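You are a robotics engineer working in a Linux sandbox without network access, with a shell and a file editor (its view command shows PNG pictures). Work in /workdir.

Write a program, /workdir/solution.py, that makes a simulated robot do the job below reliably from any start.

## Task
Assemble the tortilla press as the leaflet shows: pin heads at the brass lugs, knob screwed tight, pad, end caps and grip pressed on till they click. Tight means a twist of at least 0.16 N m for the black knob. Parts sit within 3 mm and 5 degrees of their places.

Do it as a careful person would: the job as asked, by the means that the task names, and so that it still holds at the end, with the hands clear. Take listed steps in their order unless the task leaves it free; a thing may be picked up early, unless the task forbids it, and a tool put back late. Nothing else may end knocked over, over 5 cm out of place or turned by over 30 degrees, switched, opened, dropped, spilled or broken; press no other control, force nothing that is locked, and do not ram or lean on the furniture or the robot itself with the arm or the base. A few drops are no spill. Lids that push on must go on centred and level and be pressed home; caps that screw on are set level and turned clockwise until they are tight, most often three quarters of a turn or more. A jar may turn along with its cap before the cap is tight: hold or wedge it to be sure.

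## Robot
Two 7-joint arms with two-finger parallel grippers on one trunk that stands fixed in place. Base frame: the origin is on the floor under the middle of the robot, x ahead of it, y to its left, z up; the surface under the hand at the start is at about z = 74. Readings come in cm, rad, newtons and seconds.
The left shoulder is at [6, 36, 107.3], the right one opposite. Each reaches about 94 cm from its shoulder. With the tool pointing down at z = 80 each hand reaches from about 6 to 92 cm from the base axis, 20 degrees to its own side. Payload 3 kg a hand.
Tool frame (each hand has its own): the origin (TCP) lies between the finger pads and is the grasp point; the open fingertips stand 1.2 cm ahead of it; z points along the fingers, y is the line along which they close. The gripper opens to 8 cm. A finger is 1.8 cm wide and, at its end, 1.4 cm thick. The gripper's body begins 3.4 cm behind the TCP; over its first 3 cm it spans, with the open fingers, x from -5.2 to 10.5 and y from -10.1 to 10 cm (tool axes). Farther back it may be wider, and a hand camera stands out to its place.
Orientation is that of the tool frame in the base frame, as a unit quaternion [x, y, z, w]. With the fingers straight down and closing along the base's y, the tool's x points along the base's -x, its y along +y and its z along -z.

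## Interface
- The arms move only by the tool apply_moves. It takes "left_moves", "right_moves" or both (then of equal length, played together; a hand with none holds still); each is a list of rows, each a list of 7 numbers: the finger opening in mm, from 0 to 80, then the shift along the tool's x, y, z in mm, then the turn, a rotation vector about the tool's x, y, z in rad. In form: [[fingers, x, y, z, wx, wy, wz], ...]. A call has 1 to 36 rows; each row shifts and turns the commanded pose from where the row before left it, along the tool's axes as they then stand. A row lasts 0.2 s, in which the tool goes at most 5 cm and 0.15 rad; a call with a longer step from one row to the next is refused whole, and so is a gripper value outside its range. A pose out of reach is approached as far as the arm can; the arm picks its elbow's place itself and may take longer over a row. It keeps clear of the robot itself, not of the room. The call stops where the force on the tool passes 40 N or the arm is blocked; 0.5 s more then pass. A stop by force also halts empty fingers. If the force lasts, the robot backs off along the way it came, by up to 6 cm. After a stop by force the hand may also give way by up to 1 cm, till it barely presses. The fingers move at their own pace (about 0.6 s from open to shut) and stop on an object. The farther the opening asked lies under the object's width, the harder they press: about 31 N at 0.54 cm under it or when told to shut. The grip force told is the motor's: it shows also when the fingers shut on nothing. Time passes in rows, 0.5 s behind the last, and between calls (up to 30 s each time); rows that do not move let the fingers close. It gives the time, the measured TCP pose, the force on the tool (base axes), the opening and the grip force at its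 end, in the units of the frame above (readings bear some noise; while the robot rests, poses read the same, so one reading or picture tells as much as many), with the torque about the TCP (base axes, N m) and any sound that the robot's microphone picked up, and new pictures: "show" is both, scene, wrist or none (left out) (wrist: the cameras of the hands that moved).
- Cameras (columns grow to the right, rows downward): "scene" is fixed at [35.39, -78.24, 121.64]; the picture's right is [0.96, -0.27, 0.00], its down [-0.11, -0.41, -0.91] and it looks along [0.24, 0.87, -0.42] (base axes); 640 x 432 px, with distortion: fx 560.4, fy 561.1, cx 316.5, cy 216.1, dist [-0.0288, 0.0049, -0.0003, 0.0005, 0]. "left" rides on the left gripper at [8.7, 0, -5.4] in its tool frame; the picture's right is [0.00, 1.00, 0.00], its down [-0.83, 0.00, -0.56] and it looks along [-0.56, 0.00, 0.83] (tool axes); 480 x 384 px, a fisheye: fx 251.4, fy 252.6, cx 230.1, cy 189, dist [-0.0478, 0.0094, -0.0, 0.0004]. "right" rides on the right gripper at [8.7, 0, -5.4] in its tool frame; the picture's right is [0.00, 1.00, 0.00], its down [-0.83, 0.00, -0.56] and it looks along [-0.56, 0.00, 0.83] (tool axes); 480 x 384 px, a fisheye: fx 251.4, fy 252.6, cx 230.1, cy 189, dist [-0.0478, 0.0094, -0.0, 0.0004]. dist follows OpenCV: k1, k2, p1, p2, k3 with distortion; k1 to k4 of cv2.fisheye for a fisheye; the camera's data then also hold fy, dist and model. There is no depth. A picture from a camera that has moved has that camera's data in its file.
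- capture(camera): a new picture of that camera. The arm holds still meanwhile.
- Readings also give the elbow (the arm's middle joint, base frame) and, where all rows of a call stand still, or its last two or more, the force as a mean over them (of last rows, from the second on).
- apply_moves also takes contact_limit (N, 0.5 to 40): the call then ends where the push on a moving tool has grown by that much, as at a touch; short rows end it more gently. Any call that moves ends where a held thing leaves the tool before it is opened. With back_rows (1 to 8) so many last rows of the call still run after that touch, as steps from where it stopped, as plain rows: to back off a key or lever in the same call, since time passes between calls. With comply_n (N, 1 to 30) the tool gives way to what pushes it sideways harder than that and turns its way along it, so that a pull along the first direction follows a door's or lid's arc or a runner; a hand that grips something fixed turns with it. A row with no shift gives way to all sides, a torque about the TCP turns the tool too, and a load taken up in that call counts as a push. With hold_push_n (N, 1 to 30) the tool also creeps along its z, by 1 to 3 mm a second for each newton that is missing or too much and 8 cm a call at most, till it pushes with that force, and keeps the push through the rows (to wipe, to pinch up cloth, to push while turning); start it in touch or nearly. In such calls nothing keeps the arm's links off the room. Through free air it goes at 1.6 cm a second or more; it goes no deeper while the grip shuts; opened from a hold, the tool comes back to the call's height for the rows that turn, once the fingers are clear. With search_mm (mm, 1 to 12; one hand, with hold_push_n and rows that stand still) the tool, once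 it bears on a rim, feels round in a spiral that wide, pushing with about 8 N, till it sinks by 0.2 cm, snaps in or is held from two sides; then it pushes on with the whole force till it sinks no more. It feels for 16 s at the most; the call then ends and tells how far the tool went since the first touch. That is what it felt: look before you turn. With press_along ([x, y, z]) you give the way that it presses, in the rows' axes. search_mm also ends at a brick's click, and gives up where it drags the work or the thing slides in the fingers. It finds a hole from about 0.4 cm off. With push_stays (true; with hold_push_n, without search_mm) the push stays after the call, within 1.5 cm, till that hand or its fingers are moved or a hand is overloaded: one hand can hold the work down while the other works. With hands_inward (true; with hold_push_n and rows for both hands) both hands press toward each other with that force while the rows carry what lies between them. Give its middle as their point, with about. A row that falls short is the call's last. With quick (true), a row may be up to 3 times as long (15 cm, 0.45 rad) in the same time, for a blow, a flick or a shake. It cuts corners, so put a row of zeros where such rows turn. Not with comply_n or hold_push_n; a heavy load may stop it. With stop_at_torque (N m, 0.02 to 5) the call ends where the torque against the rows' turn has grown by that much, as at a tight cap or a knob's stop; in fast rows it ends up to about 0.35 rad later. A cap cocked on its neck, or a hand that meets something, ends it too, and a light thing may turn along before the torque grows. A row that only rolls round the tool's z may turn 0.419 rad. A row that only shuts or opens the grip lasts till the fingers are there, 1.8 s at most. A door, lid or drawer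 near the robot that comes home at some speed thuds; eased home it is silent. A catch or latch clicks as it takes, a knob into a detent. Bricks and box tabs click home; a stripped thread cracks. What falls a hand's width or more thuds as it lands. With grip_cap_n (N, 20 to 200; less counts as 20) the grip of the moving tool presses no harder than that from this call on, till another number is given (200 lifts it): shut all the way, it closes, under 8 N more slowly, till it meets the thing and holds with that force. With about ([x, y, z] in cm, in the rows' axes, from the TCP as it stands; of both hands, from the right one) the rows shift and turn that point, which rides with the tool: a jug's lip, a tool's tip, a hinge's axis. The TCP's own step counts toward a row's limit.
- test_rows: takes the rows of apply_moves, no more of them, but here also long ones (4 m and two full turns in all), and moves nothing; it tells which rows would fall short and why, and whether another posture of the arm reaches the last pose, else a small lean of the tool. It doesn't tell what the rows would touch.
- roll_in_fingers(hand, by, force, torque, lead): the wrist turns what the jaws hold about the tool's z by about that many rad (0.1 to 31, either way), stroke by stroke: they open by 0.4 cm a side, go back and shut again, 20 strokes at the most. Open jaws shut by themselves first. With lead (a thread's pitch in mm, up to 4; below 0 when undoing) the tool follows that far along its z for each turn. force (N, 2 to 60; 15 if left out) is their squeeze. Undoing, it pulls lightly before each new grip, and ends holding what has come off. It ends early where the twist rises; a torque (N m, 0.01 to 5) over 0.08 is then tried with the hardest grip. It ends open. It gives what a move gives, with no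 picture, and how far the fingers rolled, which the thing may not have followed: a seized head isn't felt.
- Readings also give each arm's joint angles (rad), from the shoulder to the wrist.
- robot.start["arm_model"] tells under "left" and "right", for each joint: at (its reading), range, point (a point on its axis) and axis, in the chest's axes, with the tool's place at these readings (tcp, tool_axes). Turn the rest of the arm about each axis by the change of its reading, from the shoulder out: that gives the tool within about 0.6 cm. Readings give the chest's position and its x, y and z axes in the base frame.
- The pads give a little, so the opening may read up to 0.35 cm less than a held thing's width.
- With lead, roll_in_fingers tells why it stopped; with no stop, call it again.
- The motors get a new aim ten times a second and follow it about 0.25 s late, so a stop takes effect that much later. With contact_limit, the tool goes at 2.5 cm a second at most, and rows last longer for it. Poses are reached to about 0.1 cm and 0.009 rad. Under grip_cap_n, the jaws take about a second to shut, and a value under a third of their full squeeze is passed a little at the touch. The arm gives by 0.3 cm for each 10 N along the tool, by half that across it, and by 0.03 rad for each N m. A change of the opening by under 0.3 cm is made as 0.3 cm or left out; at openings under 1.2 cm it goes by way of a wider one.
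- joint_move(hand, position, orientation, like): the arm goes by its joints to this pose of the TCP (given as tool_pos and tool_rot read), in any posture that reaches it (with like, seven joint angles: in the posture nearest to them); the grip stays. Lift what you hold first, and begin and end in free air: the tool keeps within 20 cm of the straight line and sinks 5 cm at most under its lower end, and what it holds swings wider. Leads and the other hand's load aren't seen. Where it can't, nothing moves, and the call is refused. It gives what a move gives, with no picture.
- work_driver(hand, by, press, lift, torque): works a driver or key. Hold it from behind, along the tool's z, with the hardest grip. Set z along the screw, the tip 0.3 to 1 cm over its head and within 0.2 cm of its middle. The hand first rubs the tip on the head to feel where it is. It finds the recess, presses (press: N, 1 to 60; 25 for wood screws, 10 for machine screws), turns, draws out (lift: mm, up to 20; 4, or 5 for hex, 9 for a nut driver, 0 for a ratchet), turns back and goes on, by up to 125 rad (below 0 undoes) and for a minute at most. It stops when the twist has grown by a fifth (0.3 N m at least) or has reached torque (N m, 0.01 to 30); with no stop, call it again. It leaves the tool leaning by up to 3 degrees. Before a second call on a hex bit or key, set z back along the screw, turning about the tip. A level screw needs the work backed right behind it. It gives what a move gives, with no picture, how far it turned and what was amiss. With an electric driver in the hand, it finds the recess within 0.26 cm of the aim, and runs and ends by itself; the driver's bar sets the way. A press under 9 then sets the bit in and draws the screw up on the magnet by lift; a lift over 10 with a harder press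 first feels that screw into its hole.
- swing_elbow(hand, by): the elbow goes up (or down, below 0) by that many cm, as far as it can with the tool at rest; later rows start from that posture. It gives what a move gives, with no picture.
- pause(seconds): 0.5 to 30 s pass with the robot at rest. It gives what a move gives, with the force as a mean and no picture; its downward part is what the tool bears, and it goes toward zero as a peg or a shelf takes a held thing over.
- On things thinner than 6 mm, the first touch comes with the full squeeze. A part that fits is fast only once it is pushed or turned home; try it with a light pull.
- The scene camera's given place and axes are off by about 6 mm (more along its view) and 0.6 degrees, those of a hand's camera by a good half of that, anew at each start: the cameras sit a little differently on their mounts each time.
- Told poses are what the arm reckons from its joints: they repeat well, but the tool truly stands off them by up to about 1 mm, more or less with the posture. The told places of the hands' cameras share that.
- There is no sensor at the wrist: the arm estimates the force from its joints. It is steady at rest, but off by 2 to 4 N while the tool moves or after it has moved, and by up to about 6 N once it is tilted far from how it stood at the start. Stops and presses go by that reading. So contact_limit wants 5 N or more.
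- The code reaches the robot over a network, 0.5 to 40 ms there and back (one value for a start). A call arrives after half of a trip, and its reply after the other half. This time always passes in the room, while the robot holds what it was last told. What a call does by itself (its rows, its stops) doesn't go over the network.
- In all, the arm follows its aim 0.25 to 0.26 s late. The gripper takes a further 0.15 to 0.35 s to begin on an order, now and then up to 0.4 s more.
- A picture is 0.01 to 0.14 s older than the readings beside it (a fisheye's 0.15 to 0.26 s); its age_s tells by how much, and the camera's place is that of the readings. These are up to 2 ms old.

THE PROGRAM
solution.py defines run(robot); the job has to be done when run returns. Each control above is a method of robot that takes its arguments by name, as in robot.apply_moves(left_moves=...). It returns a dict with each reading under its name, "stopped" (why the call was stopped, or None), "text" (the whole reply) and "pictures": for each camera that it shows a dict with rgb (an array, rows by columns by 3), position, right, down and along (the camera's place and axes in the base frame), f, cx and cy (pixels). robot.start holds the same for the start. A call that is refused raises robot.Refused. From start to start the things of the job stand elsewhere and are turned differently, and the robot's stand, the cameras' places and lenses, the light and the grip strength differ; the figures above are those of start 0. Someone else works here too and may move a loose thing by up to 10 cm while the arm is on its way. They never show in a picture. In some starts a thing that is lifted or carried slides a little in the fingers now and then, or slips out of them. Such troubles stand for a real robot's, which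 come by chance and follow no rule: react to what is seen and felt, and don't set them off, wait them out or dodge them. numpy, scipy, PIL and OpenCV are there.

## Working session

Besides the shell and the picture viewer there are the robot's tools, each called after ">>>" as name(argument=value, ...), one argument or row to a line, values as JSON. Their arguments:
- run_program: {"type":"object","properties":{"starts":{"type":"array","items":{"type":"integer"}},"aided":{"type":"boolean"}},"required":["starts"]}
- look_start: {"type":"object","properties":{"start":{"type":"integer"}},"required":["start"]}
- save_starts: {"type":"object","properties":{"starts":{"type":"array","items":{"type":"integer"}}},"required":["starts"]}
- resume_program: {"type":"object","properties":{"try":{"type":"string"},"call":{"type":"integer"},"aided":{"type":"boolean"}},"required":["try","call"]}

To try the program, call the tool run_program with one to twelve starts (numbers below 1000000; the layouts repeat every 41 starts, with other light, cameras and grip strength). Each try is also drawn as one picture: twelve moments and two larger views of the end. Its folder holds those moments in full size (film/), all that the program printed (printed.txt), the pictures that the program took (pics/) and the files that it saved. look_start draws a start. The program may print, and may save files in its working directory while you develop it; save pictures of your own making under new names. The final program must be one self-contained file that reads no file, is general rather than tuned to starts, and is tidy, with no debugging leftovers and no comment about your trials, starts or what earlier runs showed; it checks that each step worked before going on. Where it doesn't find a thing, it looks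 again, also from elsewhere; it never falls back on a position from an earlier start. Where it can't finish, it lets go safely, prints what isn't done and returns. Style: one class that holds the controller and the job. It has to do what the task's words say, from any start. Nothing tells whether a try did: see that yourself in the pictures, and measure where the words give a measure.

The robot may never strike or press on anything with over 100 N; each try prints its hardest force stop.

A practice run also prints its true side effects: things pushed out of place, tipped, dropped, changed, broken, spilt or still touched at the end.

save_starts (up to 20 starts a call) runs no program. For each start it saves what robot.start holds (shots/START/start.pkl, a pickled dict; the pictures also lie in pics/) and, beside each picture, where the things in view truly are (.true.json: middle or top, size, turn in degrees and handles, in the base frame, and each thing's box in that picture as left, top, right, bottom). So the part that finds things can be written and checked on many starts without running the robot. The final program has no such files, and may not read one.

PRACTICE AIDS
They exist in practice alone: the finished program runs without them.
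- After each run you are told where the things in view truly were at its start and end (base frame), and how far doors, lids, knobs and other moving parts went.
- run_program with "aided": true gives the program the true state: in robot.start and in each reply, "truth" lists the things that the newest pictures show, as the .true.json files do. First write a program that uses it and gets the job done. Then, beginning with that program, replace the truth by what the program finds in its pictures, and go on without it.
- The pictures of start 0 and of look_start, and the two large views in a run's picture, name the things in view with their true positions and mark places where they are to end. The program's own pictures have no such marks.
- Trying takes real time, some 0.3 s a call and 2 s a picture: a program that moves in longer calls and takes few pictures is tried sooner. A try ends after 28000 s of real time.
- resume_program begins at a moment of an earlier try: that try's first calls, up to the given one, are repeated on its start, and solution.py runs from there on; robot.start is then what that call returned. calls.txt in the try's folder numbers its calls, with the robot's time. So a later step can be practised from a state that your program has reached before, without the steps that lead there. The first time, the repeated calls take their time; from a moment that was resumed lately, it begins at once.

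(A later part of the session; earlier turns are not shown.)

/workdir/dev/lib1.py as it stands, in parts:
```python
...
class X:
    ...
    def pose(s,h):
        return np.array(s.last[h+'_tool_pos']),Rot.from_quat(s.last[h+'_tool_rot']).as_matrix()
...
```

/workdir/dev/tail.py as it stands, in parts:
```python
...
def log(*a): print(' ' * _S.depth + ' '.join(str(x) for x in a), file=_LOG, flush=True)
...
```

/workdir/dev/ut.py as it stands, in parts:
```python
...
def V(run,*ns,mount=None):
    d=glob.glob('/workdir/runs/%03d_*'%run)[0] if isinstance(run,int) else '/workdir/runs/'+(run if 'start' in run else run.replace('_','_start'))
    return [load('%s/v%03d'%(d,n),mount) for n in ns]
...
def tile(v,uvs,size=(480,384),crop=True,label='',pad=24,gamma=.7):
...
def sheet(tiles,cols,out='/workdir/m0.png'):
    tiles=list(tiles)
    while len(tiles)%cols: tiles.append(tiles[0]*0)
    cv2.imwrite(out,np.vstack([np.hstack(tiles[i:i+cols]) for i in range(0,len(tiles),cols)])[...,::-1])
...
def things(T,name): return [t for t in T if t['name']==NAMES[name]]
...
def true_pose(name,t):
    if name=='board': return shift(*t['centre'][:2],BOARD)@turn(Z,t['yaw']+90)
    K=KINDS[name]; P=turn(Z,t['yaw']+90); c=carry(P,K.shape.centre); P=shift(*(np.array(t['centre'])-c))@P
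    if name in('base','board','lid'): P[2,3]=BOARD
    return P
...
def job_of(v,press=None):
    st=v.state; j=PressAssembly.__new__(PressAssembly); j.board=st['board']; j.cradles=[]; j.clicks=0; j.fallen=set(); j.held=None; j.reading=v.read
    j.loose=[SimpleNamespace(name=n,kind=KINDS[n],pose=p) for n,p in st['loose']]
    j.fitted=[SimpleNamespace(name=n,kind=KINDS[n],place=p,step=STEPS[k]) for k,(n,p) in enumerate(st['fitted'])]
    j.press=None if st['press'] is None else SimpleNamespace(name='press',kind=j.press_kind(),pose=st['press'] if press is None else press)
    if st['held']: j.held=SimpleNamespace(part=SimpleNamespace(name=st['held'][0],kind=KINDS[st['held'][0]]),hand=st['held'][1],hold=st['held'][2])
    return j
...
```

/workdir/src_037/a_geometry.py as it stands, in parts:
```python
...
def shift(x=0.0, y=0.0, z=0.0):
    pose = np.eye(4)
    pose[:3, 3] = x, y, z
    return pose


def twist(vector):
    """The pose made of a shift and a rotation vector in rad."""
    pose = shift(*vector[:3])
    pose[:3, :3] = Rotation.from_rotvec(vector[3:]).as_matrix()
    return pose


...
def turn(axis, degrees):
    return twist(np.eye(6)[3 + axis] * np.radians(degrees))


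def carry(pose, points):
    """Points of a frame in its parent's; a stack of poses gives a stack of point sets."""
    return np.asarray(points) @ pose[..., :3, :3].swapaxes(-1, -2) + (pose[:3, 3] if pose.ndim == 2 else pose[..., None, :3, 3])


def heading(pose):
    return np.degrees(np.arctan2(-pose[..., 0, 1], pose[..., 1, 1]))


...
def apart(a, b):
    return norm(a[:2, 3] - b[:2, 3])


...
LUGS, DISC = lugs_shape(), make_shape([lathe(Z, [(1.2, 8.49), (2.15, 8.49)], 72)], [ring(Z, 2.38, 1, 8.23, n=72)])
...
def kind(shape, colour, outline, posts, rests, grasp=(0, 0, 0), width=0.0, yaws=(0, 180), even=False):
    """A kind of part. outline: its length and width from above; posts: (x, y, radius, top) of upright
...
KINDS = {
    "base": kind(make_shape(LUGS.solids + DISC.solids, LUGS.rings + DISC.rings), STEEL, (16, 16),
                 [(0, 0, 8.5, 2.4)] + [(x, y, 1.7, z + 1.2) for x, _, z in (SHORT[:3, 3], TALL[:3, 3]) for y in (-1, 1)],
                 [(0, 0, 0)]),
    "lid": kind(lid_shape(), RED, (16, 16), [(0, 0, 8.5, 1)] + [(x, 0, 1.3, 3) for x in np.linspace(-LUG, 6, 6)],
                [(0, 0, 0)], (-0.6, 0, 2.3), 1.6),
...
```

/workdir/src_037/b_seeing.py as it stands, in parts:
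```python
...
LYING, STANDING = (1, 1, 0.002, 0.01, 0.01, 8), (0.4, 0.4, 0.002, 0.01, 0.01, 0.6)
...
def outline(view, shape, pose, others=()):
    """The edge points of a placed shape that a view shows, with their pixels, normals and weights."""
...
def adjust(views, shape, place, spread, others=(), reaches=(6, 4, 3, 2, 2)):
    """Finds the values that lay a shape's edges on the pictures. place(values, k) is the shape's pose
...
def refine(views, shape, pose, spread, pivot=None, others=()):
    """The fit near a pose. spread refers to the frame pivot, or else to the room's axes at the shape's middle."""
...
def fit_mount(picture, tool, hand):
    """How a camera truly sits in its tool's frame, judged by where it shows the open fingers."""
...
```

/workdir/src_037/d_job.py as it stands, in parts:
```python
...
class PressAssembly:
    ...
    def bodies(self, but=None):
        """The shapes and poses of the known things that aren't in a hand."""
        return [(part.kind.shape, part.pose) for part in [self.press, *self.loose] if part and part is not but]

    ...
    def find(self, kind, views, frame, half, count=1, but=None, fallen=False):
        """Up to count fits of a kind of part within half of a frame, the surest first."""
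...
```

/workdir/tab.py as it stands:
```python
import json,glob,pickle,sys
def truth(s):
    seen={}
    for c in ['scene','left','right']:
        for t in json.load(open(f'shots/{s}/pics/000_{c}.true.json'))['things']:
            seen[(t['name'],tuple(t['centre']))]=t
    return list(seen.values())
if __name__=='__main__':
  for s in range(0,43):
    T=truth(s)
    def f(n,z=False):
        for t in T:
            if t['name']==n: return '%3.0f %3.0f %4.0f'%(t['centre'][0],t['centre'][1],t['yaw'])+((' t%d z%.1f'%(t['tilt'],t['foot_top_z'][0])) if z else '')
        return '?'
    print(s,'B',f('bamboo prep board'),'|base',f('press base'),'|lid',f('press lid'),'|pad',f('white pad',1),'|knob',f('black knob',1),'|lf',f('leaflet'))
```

```bash
cd /workdir && ./lg 037_34 43 224 175
```

```text
> do_step 1 pin @74
 > locate pin @74
 find pin v017 | share 0.50 at [ 44.38 -11.82 77. ] h 89 up 1.00 err [ 0.01 -0.09 -0. ] dyaw -179.7 tilt 90
 > pick right pin @85
 track pin v018 share 0.41 err [-0.03 -0.09 -0. ] dyaw -179.2 tilt 90
 .91 r cl9 at [ 44.34 -12.78 77.66] F [1.3, -1.2, 2.3] op 3.2
 fingers r 0.0 1.66
 > line_up pin @93
 hold v019 share 0.54 [-0.01 0. -0.01 -0.02 -0.43 -0.03] err [ 0.06 -0.02 0.11] dyaw -179.6 tilt 90
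 press v019 share 0.64 at [48.52 12.56] 43.2 err [ 0.02 -0.04 0. ] dyaw 0.2 tilt 0
 .99 r cl9 at [47.76 -1.94 79.92] F [-0.6, -0.9, 1.1] op 1.66
 hold v020 share 0.48 [-0.01 -0. -0.02 0.01 -0.31 0.06] err [-0.04 -0.09 0.13] dyaw -178.8 tilt 90
 press ['v019', 'v020'] share 0.64 at [48.56 12.61] 43.3 err [0.06 0.01 0. ] dyaw 0.3 tilt 0
 > thread_pin pin @101
 short_by 6.13
 > slide_in pin @102
 short_by 6.13
 .103 r cl6 at [46.31 -0.34 79.85] F [0.2, 1.0, -0.8] op 1.66
 .104 r cl6 at [45.37 0.7 79.85] F [0.1, -1.3, -0.6] op 1.66
 .105 r cl6 at [44.28 1.89 79.86] F [-1.1, -0.6, -0.1] op 1.66
 .106 r cl6 at [43.15 3.09 79.89] F [2.3, -4.2, 0.8] op 1.66
 short_by 0.14
 hold v021 share 0.54 [-0.01 0. 0.09 -0.02 -0.2 0.05] err [ 0.06 -0.06 -0.01] dyaw 177.1 tilt 89
 press v021 share 0.54 at [48.53 12.57] 43.3 err [ 0.03 -0.03 0. ] dyaw 0.3 tilt 0
 short_by 0.13
 short_by 0.13
 fingers r 2.4 2.37
 .109 r cl7 at [42.64 2.97 83.3 ] F [-1.2, -1.4, 0.7] op 2.37
 > inspect pin @109
 measure lid ['v022', 'v023'] share 0.62 misfit [ 0.05 -0.02 -0. 0. 0. -0.12] err [-0.08 0.01 -0. ] dyaw 0.3 tilt 0
 press ['v022', 'v023'] share 0.66 at [48.48 12.64] 43.4 err [-0.02 -0.06 0. ] dyaw 0.4 tilt 0
 measure pin ['v022', 'v023'] share 0.41 misfit [-0.11 -0.04 -0.02 0.01 0.06 -0.21] err [-0. -0.01 0.13] dyaw -179.8 tilt 90
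> do_step 2 cap @120
 > locate cap @120
 find cap v025 | share 0.67 at [60.04 -3.5 76.2 ] h -94 up 1.00 err [-0.06 -0.02 -0. ] dyaw 86.3 tilt 90
 > pick right cap @131
 track cap v026 share 0.67 err [-0.07 -0.01 -0. ] dyaw 88.5 tilt 90
 .137 r cl9 at [60.03 -3.31 76.85] F [-1.4, -0.1, 1.3] op 3.26
 fingers r 0.0 1.74
 > line_up cap @139
 hold v027 share 0.70 [ 0.03 -0. -0.09 0.01 1.68 -0.03] err [ 0.03 -0.03 0.04] dyaw 77.4 tilt 90
 press v027 share 0.63 at [48.44 12.53] 43.1 err [-0.06 -0.17 0. ] dyaw 0.1 tilt 0
 .145 r cl9 at [36.74 9.72 79.82] F [-1.1, 0.2, 2.3] op 1.73
 hold v028 share 0.67 [ 0.03 -0. -0.1 -0.01 2.66 -0.06] err [ 0.04 -0.09 0.11] dyaw -8.1 tilt 89
 press ['v027', 'v028'] share 0.50 at [48.46 12.57] 43.1 err [-0.04 -0.13 0. ] dyaw 0.1 tilt 0
 > slip_on cap @150
 .152 r cl6 at [38.46 7.91 79.86] F [0.1, 2.7, 1.1] op 1.73
 hold v029 share 0.61 [ 0.03 -0. -0.09 -0.02 2.68 -0.06] err [ 0.04 -0.08 0.08] dyaw -13.8 tilt 88
 measure pin v029 share 0.53 misfit [-0.38 -0.17 0.04 0.03 -0.38 0.35] err [0.09 0.04 0.12] dyaw 176.5 tilt 90
 short_by -0.25
 short_by -0.25
 fingers r 2.4 2.43
 .155 r cl7 at [38.21 7.52 83.29] F [0.2, 1.1, -0.2] op 2.43
 > inspect cap @155
 measure lid ['v030', 'v031'] share 0.60 misfit [ 0.03 -0.01 -0. 0. 0. 0.04] err [-0.07 0.01 -0. ] dyaw 0.4 tilt 0
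 press ['v030', 'v031'] share 0.66 at [48.5 12.64] 43.3 err [ 0. -0.06 0. ] dyaw 0.3 tilt 0
 measure cap ['v030', 'v031'] share 0.04 misfit [ 0. -0. -0. 0. -0. -0.] err [ 1.04 -1.86 4.38] dyaw 23.3 tilt 90
 !! SETBACK the cap isn't on its seat
> recover @166
 > locate press @166
 find press v033 | share 0.64 at [48.55 12.68 75.4 ] h 43 up 1.00 err [ 0.05 -0.02 0. ] dyaw 0.3 tilt 0
 measure lid ['v032', 'v033'] share 0.65 misfit [ 0.08 -0.01 -0. 0. 0. -0.07] err [-0.06 0.04 -0. ] dyaw 0.3 tilt 0
 press ['v032', 'v033'] share 0.66 at [48.48 12.63] 43.3 err [-0.02 -0.07 0. ] dyaw 0.3 tilt 0
> do_step 2 cap @174
 > locate cap @174
 find cap v035 | share 0.52 at [37.48 9.91 74.8 ] h 106 up 1.00 err [-0.03 0.02 0. ] dyaw 175.8 tilt 90
 > move_aside cap @182
 > pick right cap @182
 track cap v036 share 0.45 err [-0.01 0.03 0. ] dyaw 177.2 tilt 90
 .194 r cl9 at [36.74 10.08 75.62] F [-2.0, 0.6, 2.0] op 3.94
 fingers r 0.0 2.3
 > put_down @196
 hold v037 share 0.68 [ 0.75 0.15 0.37 20.8 -11.91 -118.67] err [ 0.03 -0.07 0.04] dyaw 177.3 tilt 90
 .201 r cl6 at [53.71 -0.5 77.01] F [-1.5, 0.1, 2.9] op 2.3 TOUCH row 17
 fingers r 3.2 3.22
 .203 r cl7 at [54.77 -0.97 80.36] F [-0.4, -0.1, 0.1] op 3.22
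 > locate cap @203
 find cap v039 | share 0.69 at [52.97 -0.27 76.2 ] h -78 up 1.00 err [-0.03 0.02 -0. ] dyaw 179.8 tilt 90
 > pick right cap @211
 track cap v040 share 0.68 err [-0.03 0.03 -0. ] dyaw -179.9 tilt 90
 .215 r cl9 at [52.92 -0.18 76.85] F [-1.1, 1.4, 1.8] op 3.22
 fingers r 0.0 1.74
 > line_up cap @217
 hold v041 share 0.71 [-0.01 -0. -0.08 -0.02 1.55 -0.03] err [-0.02 -0.03 0.07] dyaw -179.9 tilt 90
 press v041 share 0.62 at [48.49 12.55] 43.2 err [-0.01 -0.15 0. ] dyaw 0.2 tilt 0
 .223 r cl9 at [36.81 9.69 79.71] F [-1.4, -0.5, 1.6] op 1.73
 hold v042 share 0.65 [-0.01 -0.01 -0.08 -0.03 2.28 -0.06] err [-0. 0.02 0.05] dyaw 179.3 tilt 89
 press ['v041', 'v042'] share 0.55 at [48.53 12.62] 43.2 err [ 0.03 -0.08 0. ] dyaw 0.2 tilt 0
 > slip_on cap @225
 .231 r cl6 at [38.55 7.91 79.88] F [-1.1, -0.5, 0.3] op 1.73
 hold v043 share 0.61 [-0.01 -0. -0.07 -0.03 2.25 -0.06] err [ 0.01 -0.04 0.08] dyaw 178.2 tilt 88
 measure pin v043 share 0.54 misfit [-0.39 -0.1 0.02 0.01 -0.67 0.45] err [0.02 0.02 0.1 ] dyaw 176.7 tilt 89
 short_by -0.25
 short_by -0.25
 fingers r 2.4 2.43
 .234 r cl7 at [38.32 7.54 83.33] F [0.3, -0.8, -1.6] op 2.43 heard: thud, thud, thud
 > inspect cap @234
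 measure lid ['v044', 'v045'] share 0.61 misfit [ 0.04 -0.02 -0. 0. 0. -0.13] err [-0.08 0.02 -0. ] dyaw 0.3 tilt 0
 press ['v044', 'v045'] share 0.65 at [48.49 12.65] 43.4 err [-0.01 -0.05 0. ] dyaw 0.4 tilt 0
 measure cap ['v044', 'v045'] share 0.04 misfit [ 0. -0. -0. 0. -0. -0.] err [-27.47 17.15 2.98] dyaw 133.4 tilt 90
 !! SETBACK the cap isn't on its seat
> recover @245
 > locate press @245
 find press v047 | share 0.63 at [48.56 12.64 75.4 ] h 43 up 1.00 err [ 0.06 -0.06 0. ] dyaw 0.4 tilt 0
 measure lid ['v046', 'v047'] share 0.64 misfit [ 0.06 -0.02 -0. 0. 0. -0.05] err [-0.04 0. -0. ] dyaw 0.4 tilt 0
 press ['v046', 'v047'] share 0.64 at [48.51 12.61] 43.4 err [ 0.01 -0.09 0. ] dyaw 0.4 tilt 0
> do_step 2 cap @253
 > locate cap @253
 find cap v049 | share 0.40 at [ 44.38 -10.97 76.2 ] h 40 up 1.00 err [-21.61 -1.86 0. ] dyaw -140.3 tilt 90
 find cap v051
 > survey @272
 find press v054 | share 0.58 at [48.53 12.65 75.4 ] h 43 up 1.00 err [ 0.03 -0.05 0. ] dyaw 0.3 tilt 0
 find lever v054 | share 0.55 at [ 57.22 -23.81 76.2 ] h -1 up 1.00 err [-0.08 0.09 -0. ] dyaw 0.3 tilt 90
 find grip v054 | share 0.73 at [ 64.09 -16.94 76.7 ] h -1 up 1.00 err [ 0. 0.06 -0. ] dyaw -0.2 tilt 90
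 find knob v054 | share 0.65 at [41.21 36.68 75.4 ] h -100 up 1.00 err [ 0.01 -0.12 -0.02] dyaw -19.2 tilt 0
 find pad v054 | share 0.63 at [40.74 25.21 75.4 ] h -37 up 1.00 err [-0.06 -0.09 -0. ] dyaw 178.1 tilt 0
 find pin v054 | share 0.48 at [ 51.19 -11.97 76.3 ] h 84 up 1.00 err [ 0.54 -0.17 -0.93] dyaw 174.9 tilt 90
 find cap v054 | share 0.49 at [65.84 -9.07 76.2 ] h -99 up 1.00 err [-0.16 0.01 0. ] dyaw 81.4 tilt 90 | share 0.38 at [34.21 32.72 74.8 ] h -180 up 1.00 err [-31.81 41.82 -1
 !! SETBACK the cap had to be searched for
> recover @288
 > survey @288
 find press v066 | share 0.64 at [48.58 12.61 75.4 ] h 43 up 1.00 err [ 0.08 -0.09 0. ] dyaw 0.4 tilt 0
 find lever v066 | share 0.58 at [ 57.27 -23.75 76.2 ] h -1 up 1.00 err [-0.03 0.15 -0. ] dyaw 0.3 tilt 90
 find grip v066 | share 0.72 at [ 64.08 -16.96 76.7 ] h -1 up 1.00 err [-0. 0.04 -0. ] dyaw 0.2 tilt 90
 find knob v066 | share 0.68 at [41.23 36.7 75.4 ] h -120 up 1.00 err [ 0.03 -0.1 -0.02] dyaw -39.1 tilt 0
 find pad v066 | share 0.66 at [40.69 25.18 75.4 ] h 144 up 1.00 err [-0.11 -0.12 -0. ] dyaw -1.0 tilt 0
 find pin v066 | share 0.60 at [ 50.88 -11.84 77. ] h 89 up 1.00 err [ 0.02 -0.01 -0. ] dyaw 180.0 tilt 90
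 find cap v066 | share 0.65 at [65.98 -9.01 76.2 ] h 83 up 1.00 err [-0.01 0.11 -0. ] dyaw -96.9 tilt 90
 > locate press @358
 find press v068 | share 0.63 at [48.58 12.65 75.4 ] h 43 up 1.00 err [ 0.08 -0.05 0. ] dyaw 0.4 tilt 0
 measure lid ['v067', 'v068'] share 0.65 misfit [ 0.09 -0.01 -0. 0. 0. -0.04] err [-0.03 0.01 -0. ] dyaw 0.3 tilt 0
 press ['v067', 'v068'] share 0.66 at [48.51 12.6 ] 43.4 err [ 0.01 -0.1 0. ] dyaw 0.4 tilt 0
> do_step 2 cap @369
 > locate cap @369
 find cap v070 | share 0.70 at [65.96 -9.09 76.2 ] h -88 up 1.00 err [-0.04 -0.01 -0. ] dyaw 91.8 tilt 90
 > pick right cap @380
 track cap v071 share 0.68 err [-0.04 -0.03 -0. ] dyaw 89.8 tilt 90
 .386 r cl9 at [65.98 -8.97 76.83] F [-0.1, -1.2, 2.2] op 3.22
 fingers r 0.0 1.74
 > line_up cap @388
 hold v072 share 0.69 [-0.01 -0.01 -0.09 0. 1.66 -0.03] err [ 0.02 -0.07 0.05] dyaw 52.4 tilt 90
 press v072 share 0.63 at [48.47 12.53] 43.2 err [-0.03 -0.17 0. ] dyaw 0.2 tilt 0
 .394 r cl9 at [36.79 9.67 79.8 ] F [-0.9, -0.5, 2.1] op 1.74
 hold v073 share 0.66 [-0.02 -0. -0.1 -0.01 2.51 -0.06] err [0.06 0.01 0.05] dyaw -12.7 tilt 88
 press ['v072', 'v073'] share 0.52 at [48.5 12.62] 43.2 err [ 0. -0.08 0. ] dyaw 0.2 tilt 0
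 > slip_on cap @400
 .402 r cl6 at [38.5 7.87 79.94] F [-1.4, 0.1, 0.9] op 1.73
 hold v074 share 0.59 [-0.01 -0. -0.08 -0.03 2.48 -0.06] err [-0.04 0.01 0.04] dyaw -18.7 tilt 88
 measure pin v074 share 0.57 misfit [-0.43 -0.09 -0. 0.01 -1. 0.51] err [ 0.02 -0.01 0.1 ] dyaw 174.8 tilt 89
 short_by -0.27
 .405 r cl6 at [43.74 2.45 79.9 ] F [-0.9, -1.1, 1.5] op 1.73 TOUCH row 30
 > line_up cap @406
 hold v075 share 0.70 [-0.02 -0. -0.09 0. 2.64 -0.09] err [0.04 0.02 0.05] dyaw 28.2 tilt 90
 press v075 share 0.63 at [48.47 12.58] 43.1 err [-0.03 -0.12 0. ] dyaw 0.1 tilt 0
 .410 r cl9 at [36.8 9.77 79.77] F [-0.9, -0.1, 1.9] op 1.73
 hold v076 share 0.62 [-0.02 -0. -0.09 -0.01 3.17 -0.11] err [ 0.06 -0. 0.07] dyaw -17.8 tilt 88
 press ['v075', 'v076'] share 0.49 at [48.49 12.63] 43.1 err [-0.01 -0.07 0. ] dyaw 0.1 tilt 0
 .416 r cl6 at [38.56 7.86 79.95] F [-0.6, 0.4, 1.3] op 1.73
 hold v077 share 0.60 [-0.02 -0. -0.09 -0.02 3.09 -0.11] err [ 0.02 -0. 0.06] dyaw -20.7 tilt 87
 measure pin v077 share 0.59 misfit [-0.37 -0.08 -0.02 0.01 -1.45 0.64] err [ 0.04 -0.06 0.09] dyaw 173.9 tilt 88
 short_by -0.35
 short_by -0.35
 fingers r 2.4 2.43
 .419 r cl7 at [38.47 7.47 83.48] F [0.1, -0.2, 0.9] op 2.43
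 > inspect cap @419
 measure lid ['v078', 'v079'] share 0.61 misfit [ 0.03 -0.02 -0. 0. 0. 0.03] err [-0.09 0.02 -0. ] dyaw 0.2 tilt 0
 press ['v078', 'v079'] share 0.66 at [48.48 12.65] 43.2 err [-0.02 -0.05 0. ] dyaw 0.2 tilt 0
 measure cap ['v078', 'v079'] share 0.60 misfit [ 0.37 0.08 -0.13 -0.03 0. 0. ] err [ 0.03 -0.02 -0.04] dyaw 0.2 tilt 90
 > click_cap cap @430
 press v080 share 0.65 at [48.39 12.61] 43.2 err [-0.11 -0.09 0. ] dyaw 0.2 tilt 0
 measure pin v080 share 0.49 misfit [-0.33 -0.14 -0.14 0. 0.01 0.01] err [0.01 0. 0.03] dyaw -179.8 tilt 90
 measure cap v080 share 0.66 misfit [ 0.33 0.08 -0.15 -0.16 -0. 0.02] err [-0.08 -0.04 -0.05] dyaw 0.2 tilt 90
 .436 l cl6 at [40.64 5.69 79.46] F [1.1, 0.9, 1.3] op 8.0
 .437 l apply {} at [40.63 5.69 79.48] F [0.5, 1.3, 1.0] op 7.28 heard: snap
 fingers l 0.0 7.28
 fingers l 8.2 8.0
 .439 l cl7 at [40.61 5.69 82.99] F [1.6, -1.4, -2.1] op 8.0
 > inspect cap @439
 measure lid ['v081', 'v082'] share 0.62 misfit [ 0.04 -0.02 -0. 0. 0. -0.07] err [-0.08 0.03 -0. ] dyaw 0.2 tilt 0
 press ['v081', 'v082'] share 0.67 at [48.49 12.66] 43.2 err [-0.01 -0.04 0. ] dyaw 0.2 tilt 0
 measure cap ['v081', 'v082'] share 0.65 misfit [ 0.46 0.07 -0.13 -0.14 0.02 0.08] err [-0. 0.01 -0.04] dyaw 0.3 tilt 90
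> do_step 3 pad @447
```

```bash
cd /workdir && cat > dev/t_cap.py <<'EOF'
import re,glob,sys
def nums(s): return [float(x) for x in re.findall(r'-?\d+\.?\d*(?:e-?\d+)?',s)]
for d in sorted(glob.glob('/workdir/runs/'+sys.argv[1])):
    L=open(d+'/log.txt').read().split('\n'); out=[]; on=False
    for i,l in enumerate(L):
        if '> do_step' in l: k=l.split()[2]; on=False
        if '> slip_on' in l: on=True; out.append('|'+k)
        if on and 'measure pin' in l and i+1<len(L) and 'short_by' in L[i+1]:
            m=nums(l.split('misfit')[1].split('err')[0]); sb=float(L[i+1].split()[1]); out.append('%.2f'%(sb-m[0]))
        if on and 'measure cap' in l:
            sh=float(l.split('share')[1].split()[0]); m=nums(l.split('misfit')[1].split('err')[0])
            out.append('(stays %.2f)'%m[0] if sh>.3 else 'FELL'); on=False
    print(d[-11:].replace('start',''),' '.join(out))
EOF
python3 dev/t_cap.py "03[3567]*"
```

```text
033_12 |2 -0.10 (stays 0.10) |7 0.31 0.02 (stays 0.29)
/033_2 |2 -0.04 (stays 0.43) |7 -0.07 (stays 0.25)
033_20 |2 -0.01 (stays 0.15) |7 -0.06 (stays 0.25)
033_22 |2 0.15 (stays 0.41) |7 -0.13 (stays 0.47)
033_33 |2 -0.14 (stays -0.03)
033_35 |2 0.02 (stays 0.35) |7 0.00 (stays 0.30)
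033_36 |2 1.05 1.04 1.03 1.05
/033_4 |2 -0.06 (stays 0.08) |7 0.15 (stays 0.42)
/033_6 |2 -0.05 (stays 0.33) |7 -0.03 (stays 0.28)
/033_7 |2 -0.03 (stays 0.29)
/033_8 |2 -0.09 (stays 0.26) |7 -0.14 (stays 0.36)
/033_9 |2 -0.07 |7 0.01 (stays 0.31)
/035_1 |2 0.00 (stays 0.34) |7 0.16 0.34 -0.11 (stays 0.33)
035_10 |2 -0.02 (stays 0.32) |7 -0.11 (stays 0.24)
035_11 |2 0.02 (stays 0.29) |7 -0.14 (stays 0.32)
035_13 |2 0.04 (stays 0.39) |7 -0.14 (stays 0.29)
035_15 |2 0.06 (stays 0.26) |7 -0.14 (stays 0.27)
035_16 |2 -0.15 (stays 0.34) |7 0.00 (stays 0.33)
035_17 |2 -0.11 (stays 0.21) |7 -0.06 (stays 0.11)
035_33 |2 -0.19 (stays 0.05)
035_35 |2 0.02 (stays 0.38) |7 -0.03 (stays 0.32)
035_36 |2 0.01 (stays 0.35) |7 0.00 (stays 0.31)
/035_4 |2 0.00 (stays 0.15) |7 0.69 -0.02 (stays 0.39)
/035_7 |2 0.06 (stays 0.30) |7 -0.10 (stays 0.26)
036_10 |2 -0.11 (stays 0.16) |7 -0.15 (stays 0.31)
036_12 |2 -0.11 (stays 0.30) |7 -0.14 (stays 0.35)
036_18 |2 -0.07 (stays 0.26)
036_19 |2 0.03 (stays 0.42)
036_21 |2 0.11 (stays 0.44) |7 1.08 0.95 1.07 1.08 1.08 |7 1.09 0.97 1.06 1.13 1.10 |7 -0.15 (stays 0.25)
036_23 |2 0.00 (stays 0.41) |7 -0.13 (stays 0.31)
037_24 |2 -0.12 (stays 0.28) |7 -0.10 (stays 0.42)
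037_25 |2 -0.05 (stays 0.26) |7 0.12 (stays 0.35)
037_26 |2 0.12 FELL |2 0.21 0.03 (stays 0.41) |7 0.07 (stays 0.31)
037_28 |2 -0.15 (stays 0.32) |7 -0.09 (stays 0.30)
037_29 |2 -0.13 (stays 0.12) |7 -0.07 (stays 0.25)
037_30 |2 0.02 (stays 0.32) |7 -0.11 (stays 0.34)
037_31 |2 -0.19 (stays 0.15) |7 0.94 0.97 0.96 0.97 0.96 |7 0.97 0.99 1.02 1.02 1.01 |7 -0.25 (stays 0.30)
037_32 |2 -0.10 (stays 0.24) |7 -0.17 (stays 0.29)
037_34 |2 0.13 FELL |2 0.14 FELL |2 0.16 0.02 (stays 0.37)
037_37 |2 0.05 (stays 0.25) |7 0.11 (stays 0.32)
037_39 |2 -0.09 (stays 0.36) |7 -0.10 (stays 0.40)
037_40 |2 -0.04 (stays 0.36) |7 -0.08 (stays 0.26)
```

```bash
cd /workdir && ./lg 037_31 | grep -n "do_step\|SETBACK" | head -30; n=$(./lg 037_31 | grep -n "do_step 7" | head -1 | cut -d: -f1); ./lg 037_31 $n $((n+24)) 170;  n=$(./lg 037_31 | grep -n "SETBACK the fingers didn" | head -1 | cut -d: -f1); ./lg 037_31 $((n-7)) $((n+1)) 170; grep "find cap" runs/037_start31/log.txt | cut -c1-200
```

```text
10:> do_step 0 lid @18
98:> do_step 1 pin @169
208:> do_step 2 cap @342
258:> do_step 3 pad @420
303:> do_step 4 knob @498
353:> do_step 5 lever @585
413:> do_step 6 pin @675
518:> do_step 7 cap @826
585: !! SETBACK the fingers didn't close on the part
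594:> do_step 7 cap @941
702: !! SETBACK the cap keeps missing its pin
712:> do_step 7 cap @1104
779: !! SETBACK the cap keeps missing its pin
792:> do_step 7 cap @1211
857:> do_step 8 grip @1302
> do_step 7 cap @826
 > set_right lid @826
 press v143 share 0.72 at [59.26 -8.88] 29.7 err [-0.14 -0.18 0. ] dyaw -0.3 tilt 0
 measure lid v143 share 0.57 misfit [-0.07 -0.03 -0. -0. 0. -0.21] err [-0.11 -0.09 -0. ] dyaw -0.5 tilt 0
 .832 r cl9 at [62.73 -6.89 80.54] F [-1.5, 0.5, 1.3] op 3.96
 fingers r 0.0 1.58
 .834 r cl9 at [62.7 -6.97 80.55] F [-1.5, 0.3, 1.0] op 1.58
 fingers r 2.5 2.48
 .836 r cl7 at [62.78 -6.96 84.08] F [-1.2, 1.2, -1.7] op 2.48
 > inspect lid @836
 measure lever ['v144', 'v145'] share 0.49 misfit [-0.1 -0.11 -0. 0. -0. 0.56] err [ 0.06 -0.15 -0. ] dyaw 0.4 tilt 90
 press ['v144', 'v145'] share 0.49 at [59.49 -8.8 ] 29.8 err [ 0.09 -0.1 0. ] dyaw -0.2 tilt 0
 measure lid ['v144', 'v145'] share 0.45 misfit [-0.21 0.05 -0. 0. 0. 0.14] err [-0.04 -0.02 -0. ] dyaw -0.0 tilt 0
 > set_right lever @844
 press v146 share 0.61 at [59.36 -8.89] 29.5 err [-0.04 -0.19 0. ] dyaw -0.5 tilt 0
 measure lever v146 share 0.70 misfit [-0.05 -0.08 -0. -0. -0. 0.49] err [-0.04 -0.18 -0. ] dyaw 0.0 tilt 90
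 .850 r cl9 at [ 54.1 -11.88 82.32] F [-0.9, 0.4, 0.7] op 3.96
 fingers r 0.0 1.58
 .852 r cl9 at [ 54.1 -11.86 82.34] F [-1.2, 0.9, 0.8] op 1.58
 fingers r 2.5 2.48
 .854 r cl7 at [ 54.12 -11.81 85.92] F [-2.0, -0.5, -1.5] op 2.48
 > inspect lever @854
 measure lid ['v147', 'v148'] share 0.48 misfit [-0.19 0.09 -0. 0. 0. 0.46] err [-0.06 -0.04 -0. ] dyaw 0.2 tilt 0
 press ['v147', 'v148'] share 0.46 at [59.46 -8.85] 29.7 err [ 0.06 -0.15 0. ] dyaw -0.3 tilt 0
 measure lever ['v147', 'v148'] share 0.39 misfit [-0.03 0.16 -0. -0. -0. -1.1 ] err [-0.04 0.07 -0. ] dyaw -1.4 tilt 90
 measure lever ['v156', 'v157'] share 0.40 misfit [-0.03 0.17 -0. -0. -0. -1.12] err [-0.06 0.07 -0. ] dyaw -1.5 tilt 90
 > locate cap @916
 find cap v159 | share 0.59 at [ 74.66 -26.28 76.2 ] h -93 up 1.00 err [-0.04 0.01 -0. ] dyaw 86.4 tilt 90
 > pick right cap @924
 track cap v160 share 0.73 err [ 0.01 -0.11 -0. ] dyaw 88.2 tilt 90
 .930 r cl9 at [ 74.7 -26.23 76.87] F [-1.1, -0.4, 0.8] op 3.2
 fingers r 0.0 0.0
 !! SETBACK the fingers didn't close on the part
fingers r 0.9 1.01
 find cap v005 | share 0.56 at [ 68.25 -21.04  76.2 ] h -98 up 1.00 err [-0.45 -0.25 -0.  ] dyaw 83.4 tilt 90 | share 0.53 at [ 74.1  -26.53  76.2 ] h -99 up 1.00 err [-0.61 -0.24  0.  ] dyaw 82.4 til
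  find cap v061 | share 0.43 at [ 68.65 -20.76  76.2 ] h 84 up 1.00 err [-0.05  0.05 -0.  ] dyaw -96.1 tilt 90
  find cap v065 | share 0.54 at [ 69.33 -19.73  76.2 ] h 21 up 1.00 err [ 0.05  0.08 -0.  ] dyaw 90.7 tilt 90
  find cap v159 | share 0.59 at [ 74.66 -26.28  76.2 ] h -93 up 1.00 err [-0.04  0.01 -0.  ] dyaw 86.4 tilt 90
  find cap v170 | share 0.55 at [ 69.55 -19.29  76.2 ] h -100 up 1.00 err [-0.05 -0.   -0.  ] dyaw 87.4 tilt 90
  find cap v172 | share 0.66 at [ 69.56 -19.33  76.2 ] h -100 up 1.00 err [-0.05 -0.05 -0.  ] dyaw 87.4 tilt 90
  find cap v176 | share 0.52 at [ 69.29 -19.64  76.2 ] h 20 up 1.00 err [ 0.11 -0.03 -0.  ] dyaw -88.8 tilt 90
  find cap v218 | share 0.54 at [ 69.33 -19.74  76.2 ] h 102 up 1.00 err [-0.08  0.08 -0.  ] dyaw 91.5 tilt 90
```

```bash
cd /workdir && cat > dev/t_tmp.py <<'EOF'
from ut import *
tiles=[]
for n in (61,65,176,218):
    vs=V('037_31',n-1,n); j=job_of(vs[1]); P=[p for p in j.loose if p.name=='cap']
    part=min(P,key=lambda p:apart(p.pose,vs[1].tool)); K=part.kind; others=j.bodies(part)
    mid=shift(*carry(part.pose,K.shape.centre)-part.pose[:3,3])@part.pose
    f=j.find(K,vs,mid,(14,14),but=part)[0]
    g=refine(vs,K.shape,f.pose@turn(Z,180),LYING,others=others)
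    print(n,'share %.2f ev %.0f | flipped %.2f ev %.0f'%(f.share,f.evidence,g.share,g.evidence),heading(f.pose))
    for v in vs:
        u=outline(v,K.shape,f.pose,others).pixels
        tiles.append(tile(v,[u],size=(240,200),gamma=.45)); 
        t=tile(v,[u],size=(240,200),gamma=.45)
        c=(u.min(0)+u.max(0))/2; x,y=c.astype(int); tiles.append(cv2.resize((255*(v.rgb[y-25:y+25,x-30:x+30]/255.)**.45).astype(np.uint8),(240,200),interpolation=cv2.INTER_CUBIC))
vs=V('037_31',1,2,60,144)
sheet(tiles,8); a=cv2.imread('m0.png'); cv2.imwrite('m0.png',np.vstack([a,np.hstack([v.rgb[...,::-1] for v in vs])]))
for h,v in zip('lr',vs): print(fit_mount(v.pic,v.tool,v.hand).share)
EOF
./py dev/t_tmp.py; ./lg 037_31 1 97 150 | grep -v "cl[0-9]\|fingers\|short_by"
```

```text
61 share 0.43 ev 43 | flipped 0.44 ev 46 83.87129840587457
65 share 0.54 ev 78 | flipped 0.52 ev 70 20.701455820273164
176 share 0.52 ev 70 | flipped 0.51 ev 69 20.20954657758448
218 share 0.54 ev 77 | flipped 0.52 ev 72 101.51218055201444
0.7783898542458813
0.6452748985889527
> survey @0
 find press v005 | share 0.65 at [67.51 -5.8 75.4 ] h -0 up 1.00 err [-0.19 -0.1 0. ] dyaw -0.5 tilt 0
 find lid v005 | share 0.55 at [70.17 18.53 75.4 ] h 70 up 1.00 err [-0.15 -0.2 -0. ] dyaw -0.1 tilt 0
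 find lever v005 | share 0.58 at [ 65.87 -41.27 76.2 ] h -0 up 1.00 err [-0.33 -0.07 -0. ] dyaw -0.5 tilt 90
 find grip v005 | share 0.68 at [ 72.45 -34.33 76.7 ] h -1 up 1.00 err [-0.54 -0.13 -0. ] dyaw -0.7 tilt 90
 find knob v005 | share 0.73 at [54.68 30.47 75.4 ] h -0 up 1.00 err [-0.02 -0.03 -0.02] dyaw 73.9 tilt 0
 find pad v005 | share 0.67 at [50.27 12.78 75.4 ] h -0 up 1.00 err [-0.03 -0.02 0. ] dyaw -0.5 tilt 0
 find pin v005 | share 0.48 at [ 52.86 -29.37 77. ] h 87 up 1.00 err [-0.13 -0.15 -0. ] dyaw 177.3 tilt 90 | share 0.44 at [ 59.33 -29.4 77. ] h 88 up
 find cap v005 | share 0.56 at [ 68.25 -21.04 76.2 ] h -98 up 1.00 err [-0.45 -0.25 -0. ] dyaw 83.4 tilt 90 | share 0.53 at [ 74.1 -26.53 76.2 ] h -99
> do_step 0 lid @18
 > place_base @18
 track press v006 share 0.62 err [-0.08 -0.06 0. ] dyaw -0.2 tilt 0
 > locate press @29
 find press v008 | share 0.61 at [63.11 -5.87 75.4 ] h -1 up 1.00 err [ 0.21 -0.07 0. ] dyaw 0.1 tilt 0
 press ['v007', 'v008'] share 0.50 at [62.95 -5.88] -0.9 err [ 0.05 -0.08 0. ] dyaw 0.1 tilt 0
 track press v009 share 0.65 err [-0.02 -0.16 0. ] dyaw 0.2 tilt 0
 > locate press @47
 find press v011 | share 0.68 at [59.42 -8.76 75.4 ] h 30 up 1.00 err [ 0.02 -0.06 0. ] dyaw -0.4 tilt 0
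 press ['v010', 'v011'] share 0.57 at [59.4 -8.74] 29.6 err [-0. -0.04 0. ] dyaw -0.4 tilt 0
 > locate lid @53
 find lid v013 | share 0.61 at [70.29 18.8 75.4 ] h 70 up 1.00 err [-0.02 0.07 -0. ] dyaw 0.2 tilt 0
 > pick left lid @64
 track lid v014 share 0.64 err [-0.09 -0.1 -0. ] dyaw 0.1 tilt 0
 > line_up lid @72
 hold v015 share 0.69 [-0.12 0.01 -0.04 0.1 -0.4 0.41] err [-0.12 0. -0.05] dyaw -0.9 tilt 0
 press v015 share 0.61 at [59.27 -8.82] 29.7 err [-0.13 -0.12 0. ] dyaw -0.3 tilt 0
 hold v016 share 0.70 [-0.13 0.01 -0.04 -0.03 -0.2 0.41] err [-0.12 0.03 -0.1 ] dyaw -0.4 tilt 0
 press ['v015', 'v016'] share 0.55 at [59.24 -8.81] 29.7 err [-0.16 -0.11 0. ] dyaw -0.3 tilt 0
 > lower lid @82
 > inspect lid @86
 press ['v017', 'v018'] share 0.53 at [59.5 -8.65] 29.7 err [0.1 0.05 0. ] dyaw -0.3 tilt 0
 measure lid ['v017', 'v018'] share 0.45 misfit [-0.32 -0. -0. 0. 0. 0.25] err [-0.09 0.03 -0. ] dyaw -0.1 tilt 0
 > set_right lid @97
 press v019 share 0.73 at [59.27 -8.77] 29.8 err [-0.13 -0.07 0. ] dyaw -0.2 tilt 0
 measure lid v019 share 0.63 misfit [-0.17 -0.08 -0. 0. 0. 0.02] err [-0.15 -0.08 -0. ] dyaw -0.2 tilt 0
 > inspect lid @107
 press ['v020', 'v021'] share 0.50 at [59.55 -8.63] 29.6 err [0.15 0.07 0. ] dyaw -0.4 tilt 0
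 measure lid ['v020', 'v021'] share 0.44 misfit [-0.26 0.02 -0. 0. 0. -0.08] err [-0.11 0.01 -0. ] dyaw -0.5 tilt 0
 > set_right lid @115
 press v022 share 0.72 at [59.27 -8.77] 29.6 err [-0.13 -0.07 0. ] dyaw -0.4 tilt 0
 measure lid v022 share 0.64 misfit [-0.05 -0.07 -0. 0. 0. -0.18] err [-0.16 -0.11 -0. ] dyaw -0.5 tilt 0
 > inspect lid @125
 press ['v023', 'v024'] share 0.52 at [59.5 -8.64] 29.7 err [0.1 0.06 0. ] dyaw -0.3 tilt 0
 measure lid ['v023', 'v024'] share 0.45 misfit [-0.18 0.06 -0. 0. 0. 0.29] err [-0.1 -0.04 -0. ] dyaw -0.0 tilt 0
 > set_right lid @133
 press v025 share 0.74 at [59.31 -8.78] 29.8 err [-0.09 -0.08 0. ] dyaw -0.2 tilt 0
 measure lid v025 share 0.62 misfit [-0.03 -0.01 -0. 0. 0. 0.04] err [-0.12 -0.16 -0. ] dyaw -0.2 tilt 0
 > inspect lid @143
 press ['v026', 'v027'] share 0.50 at [59.49 -8.66] 29.5 err [0.09 0.04 0. ] dyaw -0.5 tilt 0
 measure lid ['v026', 'v027'] share 0.44 misfit [-0.14 0.04 -0. 0. 0. 0.02] err [-0.07 0.06 -0. ] dyaw -0.4 tilt 0
 > set_right lid @151
 press v028 share 0.75 at [59.26 -8.74] 29.7 err [-0.14 -0.04 0. ] dyaw -0.3 tilt 0
 measure lid v028 share 0.64 misfit [-0. -0.1 -0. 0. 0. -0.14] err [-0.11 -0.08 -0. ] dyaw -0.5 tilt 0
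 > inspect lid @161
 press ['v029', 'v030'] share 0.49 at [59.54 -8.64] 29.6 err [0.14 0.06 0. ] dyaw -0.4 tilt 0
 measure lid ['v029', 'v030'] share 0.43 misfit [-0.25 0.06 -0. 0. 0. 0.12] err [-0.13 0.03 -0. ] dyaw -0.3 tilt 0
```

View /workdir/m0.png

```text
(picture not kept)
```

```bash
cd /workdir && cat > dev/t_cal.py <<'EOF'
# self-calibration of the mount from a pair of opposite views of the base; judged on single views against the truth
from ut import *
import re
from multiprocessing import Pool
def true_up(views,shape,pose,spread):
    def place(values,k):
        tool=views[k].tool
        return tool@inv(twist(values[4:]))@inv(tool)@pose@twist(np.insert(values[:4],3,[0,0]))
    v=adjust(views,shape,place,np.r_[0.5,0.5,spread[0],np.radians(1),[spread[1]]*3,np.radians(spread[2:])],reaches=(6,5,4,3,2,2))
    return twist(v[4:]),v
VAR=[(.002,.002,.01,.4,.01),(.07,.002,.01,.4,.01),(.07,.015,.2,.4,.2),(.002,.015,.2,.4,.2)]
def one(d):
    L=open('/workdir/runs/'+d+'/log.txt').read().split('\n')
    pairs=[(int(m.group(1)),int(m.group(2))) for i,l in enumerate(L) if (m:=re.match(r"\s*press \['v(\d+)', 'v(\d+)'\]",l)) and 'hold' not in L[i-1]]
    singles=[int(m.group(1)) for l in L if (m:=re.match(r"\s*press \['v(\d+)'\]",l))]
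    vs=V(d,*pairs[0]); j=job_of(vs[1])
    if j.fitted: return None
    hand=vs[0].hand; t=things(vs[1].truth,'base')[0]; P=true_pose('base',t)
    C=[(np.eye(4),None)]+[true_up(vs,KINDS['base'].shape,P,s) for s in VAR]
    E=[]
    tests=[n for n in singles+[n for p in pairs[1:7] for n in p]]
    for n in tests:
        v=V(d,n)[0]
        if v.hand!=hand or not things(v.truth,'base'): continue
        jj=job_of(v); t=things(v.truth,'base')[0]; P=true_pose('base',t); cam=v.camera; row=[]
        others=[(DISC,P)]+[(p.kind.shape,P@p.place) for p in jj.fitted]
        if jj.held: v.screens.append((jj.held.part.kind.shape,v.tool@jj.held.hold))
        for c,_ in C:
            v.camera=v.tool@c@inv(v.tool)@cam
            f=refine([v],LUGS,P,STANDING,others=others); row.append((v.tool[:3,:3].T@(f.pose-P)[:3,3])[:2])
        E.append(row)
    E=np.array(E)
    return d,hand,np.sqrt((E**2).sum(-1).mean(0)),E.mean(0)[:,0],C[3][1]*np.r_[1,1,1,57.3,1,1,1,57.3,57.3,57.3],len(E)
with Pool(2) as p: R=[r for r in p.map(one,[d.split('/')[-1] for d in sorted(glob.glob('/workdir/runs/'+sys.argv[1]))]) if r]
for r in R: print(r[0][-7:],r[1][0],r[5],'rms',r[2],'bias x',r[3],r[4][[2,7,8,9]])
print(np.sqrt(np.mean([r[2]**2 for r in R],0)).round(3).tolist())
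EOF
time ./py dev/t_cal.py "03[57]*"
```

```text
_start1 l 21 rms [0.09 0.09 0.11 0.09 0.07] bias x [-0.02 -0.    0.   -0.01 -0.  ] [-0.05 -0.18  0.12  0.02]
start10 r 28 rms [0.08 0.07 0.07 0.07 0.07] bias x [ 0.04 -0.01  0.01  0.01 -0.01] [-0.06 -0.01 -0.14  0.01]
start11 l 15 rms [0.13 0.14 0.14 0.05 0.05] bias x [-0.    0.03  0.04 -0.01 -0.02] [-0.03 -0.35 -0.08 -0.02]
start15 l 23 rms [0.11 0.12 0.12 0.1  0.1 ] bias x [0.03 0.05 0.05 0.04 0.03] [-0.09 -0.17  0.04 -0.  ]
start17 l 22 rms [0.08 0.07 0.07 0.07 0.07] bias x [ 0.04 -0.02 -0.01 -0.01 -0.02] [-0.05 -0.09 -0.27 -0.  ]
start33 r 13 rms [0.16 0.1  0.1  0.1  0.1 ] bias x [0.12 0.02 0.03 0.03 0.02] [-0.04  0.05 -0.5   0.01]
start35 r 26 rms [0.1 0.1 0.1 0.1 0.1] bias x [-0.01 -0.03 -0.02 -0.02 -0.03] [-0.06 -0.   -0.05 -0.01]
start36 l 20 rms [0.09 0.08 0.08 0.07 0.07] bias x [-0.02 -0.01 -0.   -0.03 -0.03] [ 0.01 -0.29 -0.01  0.01]
_start4 l 17 rms [0.14 0.1  0.13 0.09 0.09] bias x [ 0.09 -0.01  0.07  0.01 -0.01] [-0.03 -0.17 -0.41 -0.02]
start24 l 15 rms [0.11 0.1  0.1  0.06 0.05] bias x [-0.05  0.    0.01 -0.01 -0.01] [-0.06 -0.2   0.3  -0.01]
start25 l 8 rms [0.08 0.08 0.11 0.06 0.07] bias x [-0.02 -0.02  0.07 -0.01 -0.03] [-0.03 -0.24  0.04 -0.  ]
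start26 l 19 rms [0.12 0.12 0.12 0.11 0.11] bias x [-0.04 -0.01  0.    0.   -0.01] [-0.05 -0.05  0.22 -0.01]
start28 r 26 rms [0.08 0.07 0.07 0.07 0.07] bias x [0.05 0.   0.01 0.01 0.  ] [-0.03 -0.08 -0.22 -0.  ]
start29 r 33 rms [0.15 0.15 0.15 0.15 0.15] bias x [ 0.02 -0.02 -0.01 -0.01 -0.02] [-0.06 -0.01 -0.18 -0.03]
start30 l 18 rms [0.15 0.11 0.12 0.11 0.11] bias x [0.1  0.04 0.05 0.04 0.04] [-0.05 -0.16 -0.42  0.  ]
start31 r 70 rms [0.19 0.13 0.13 0.11 0.11] bias x [0.14 0.01 0.02 0.01 0.  ] [-0.08 -0.16 -0.63  0.01]
start32 r 17 rms [0.11 0.11 0.11 0.1  0.1 ] bias x [0.   0.02 0.03 0.01 0.01] [-0.02 -0.25  0.05  0.02]
start34 l 16 rms [0.08 0.08 0.08 0.08 0.08] bias x [-0.02 -0.03 -0.02 -0.02 -0.03] [-0.07 -0.09  0.    0.01]
start37 l 18 rms [0.09 0.09 0.09 0.09 0.09] bias x [0.01 0.   0.01 0.01 0.  ] [-0.02  0.05 -0.01 -0.03]
start39 l 20 rms [0.1  0.1  0.1  0.09 0.09] bias x [0.   0.01 0.01 0.01 0.01] [-0.05 -0.05  0.04 -0.01]
start40 l 23 rms [0.16 0.17 0.17 0.17 0.17] bias x [-0.02 -0.07 -0.07 -0.07 -0.07] [ 0.   -0.13 -0.29  0.02]
[0.118, 0.107, 0.11, 0.097, 0.096]
real	0m31.490s
user	0m59.277s
sys	0m0.620s
```

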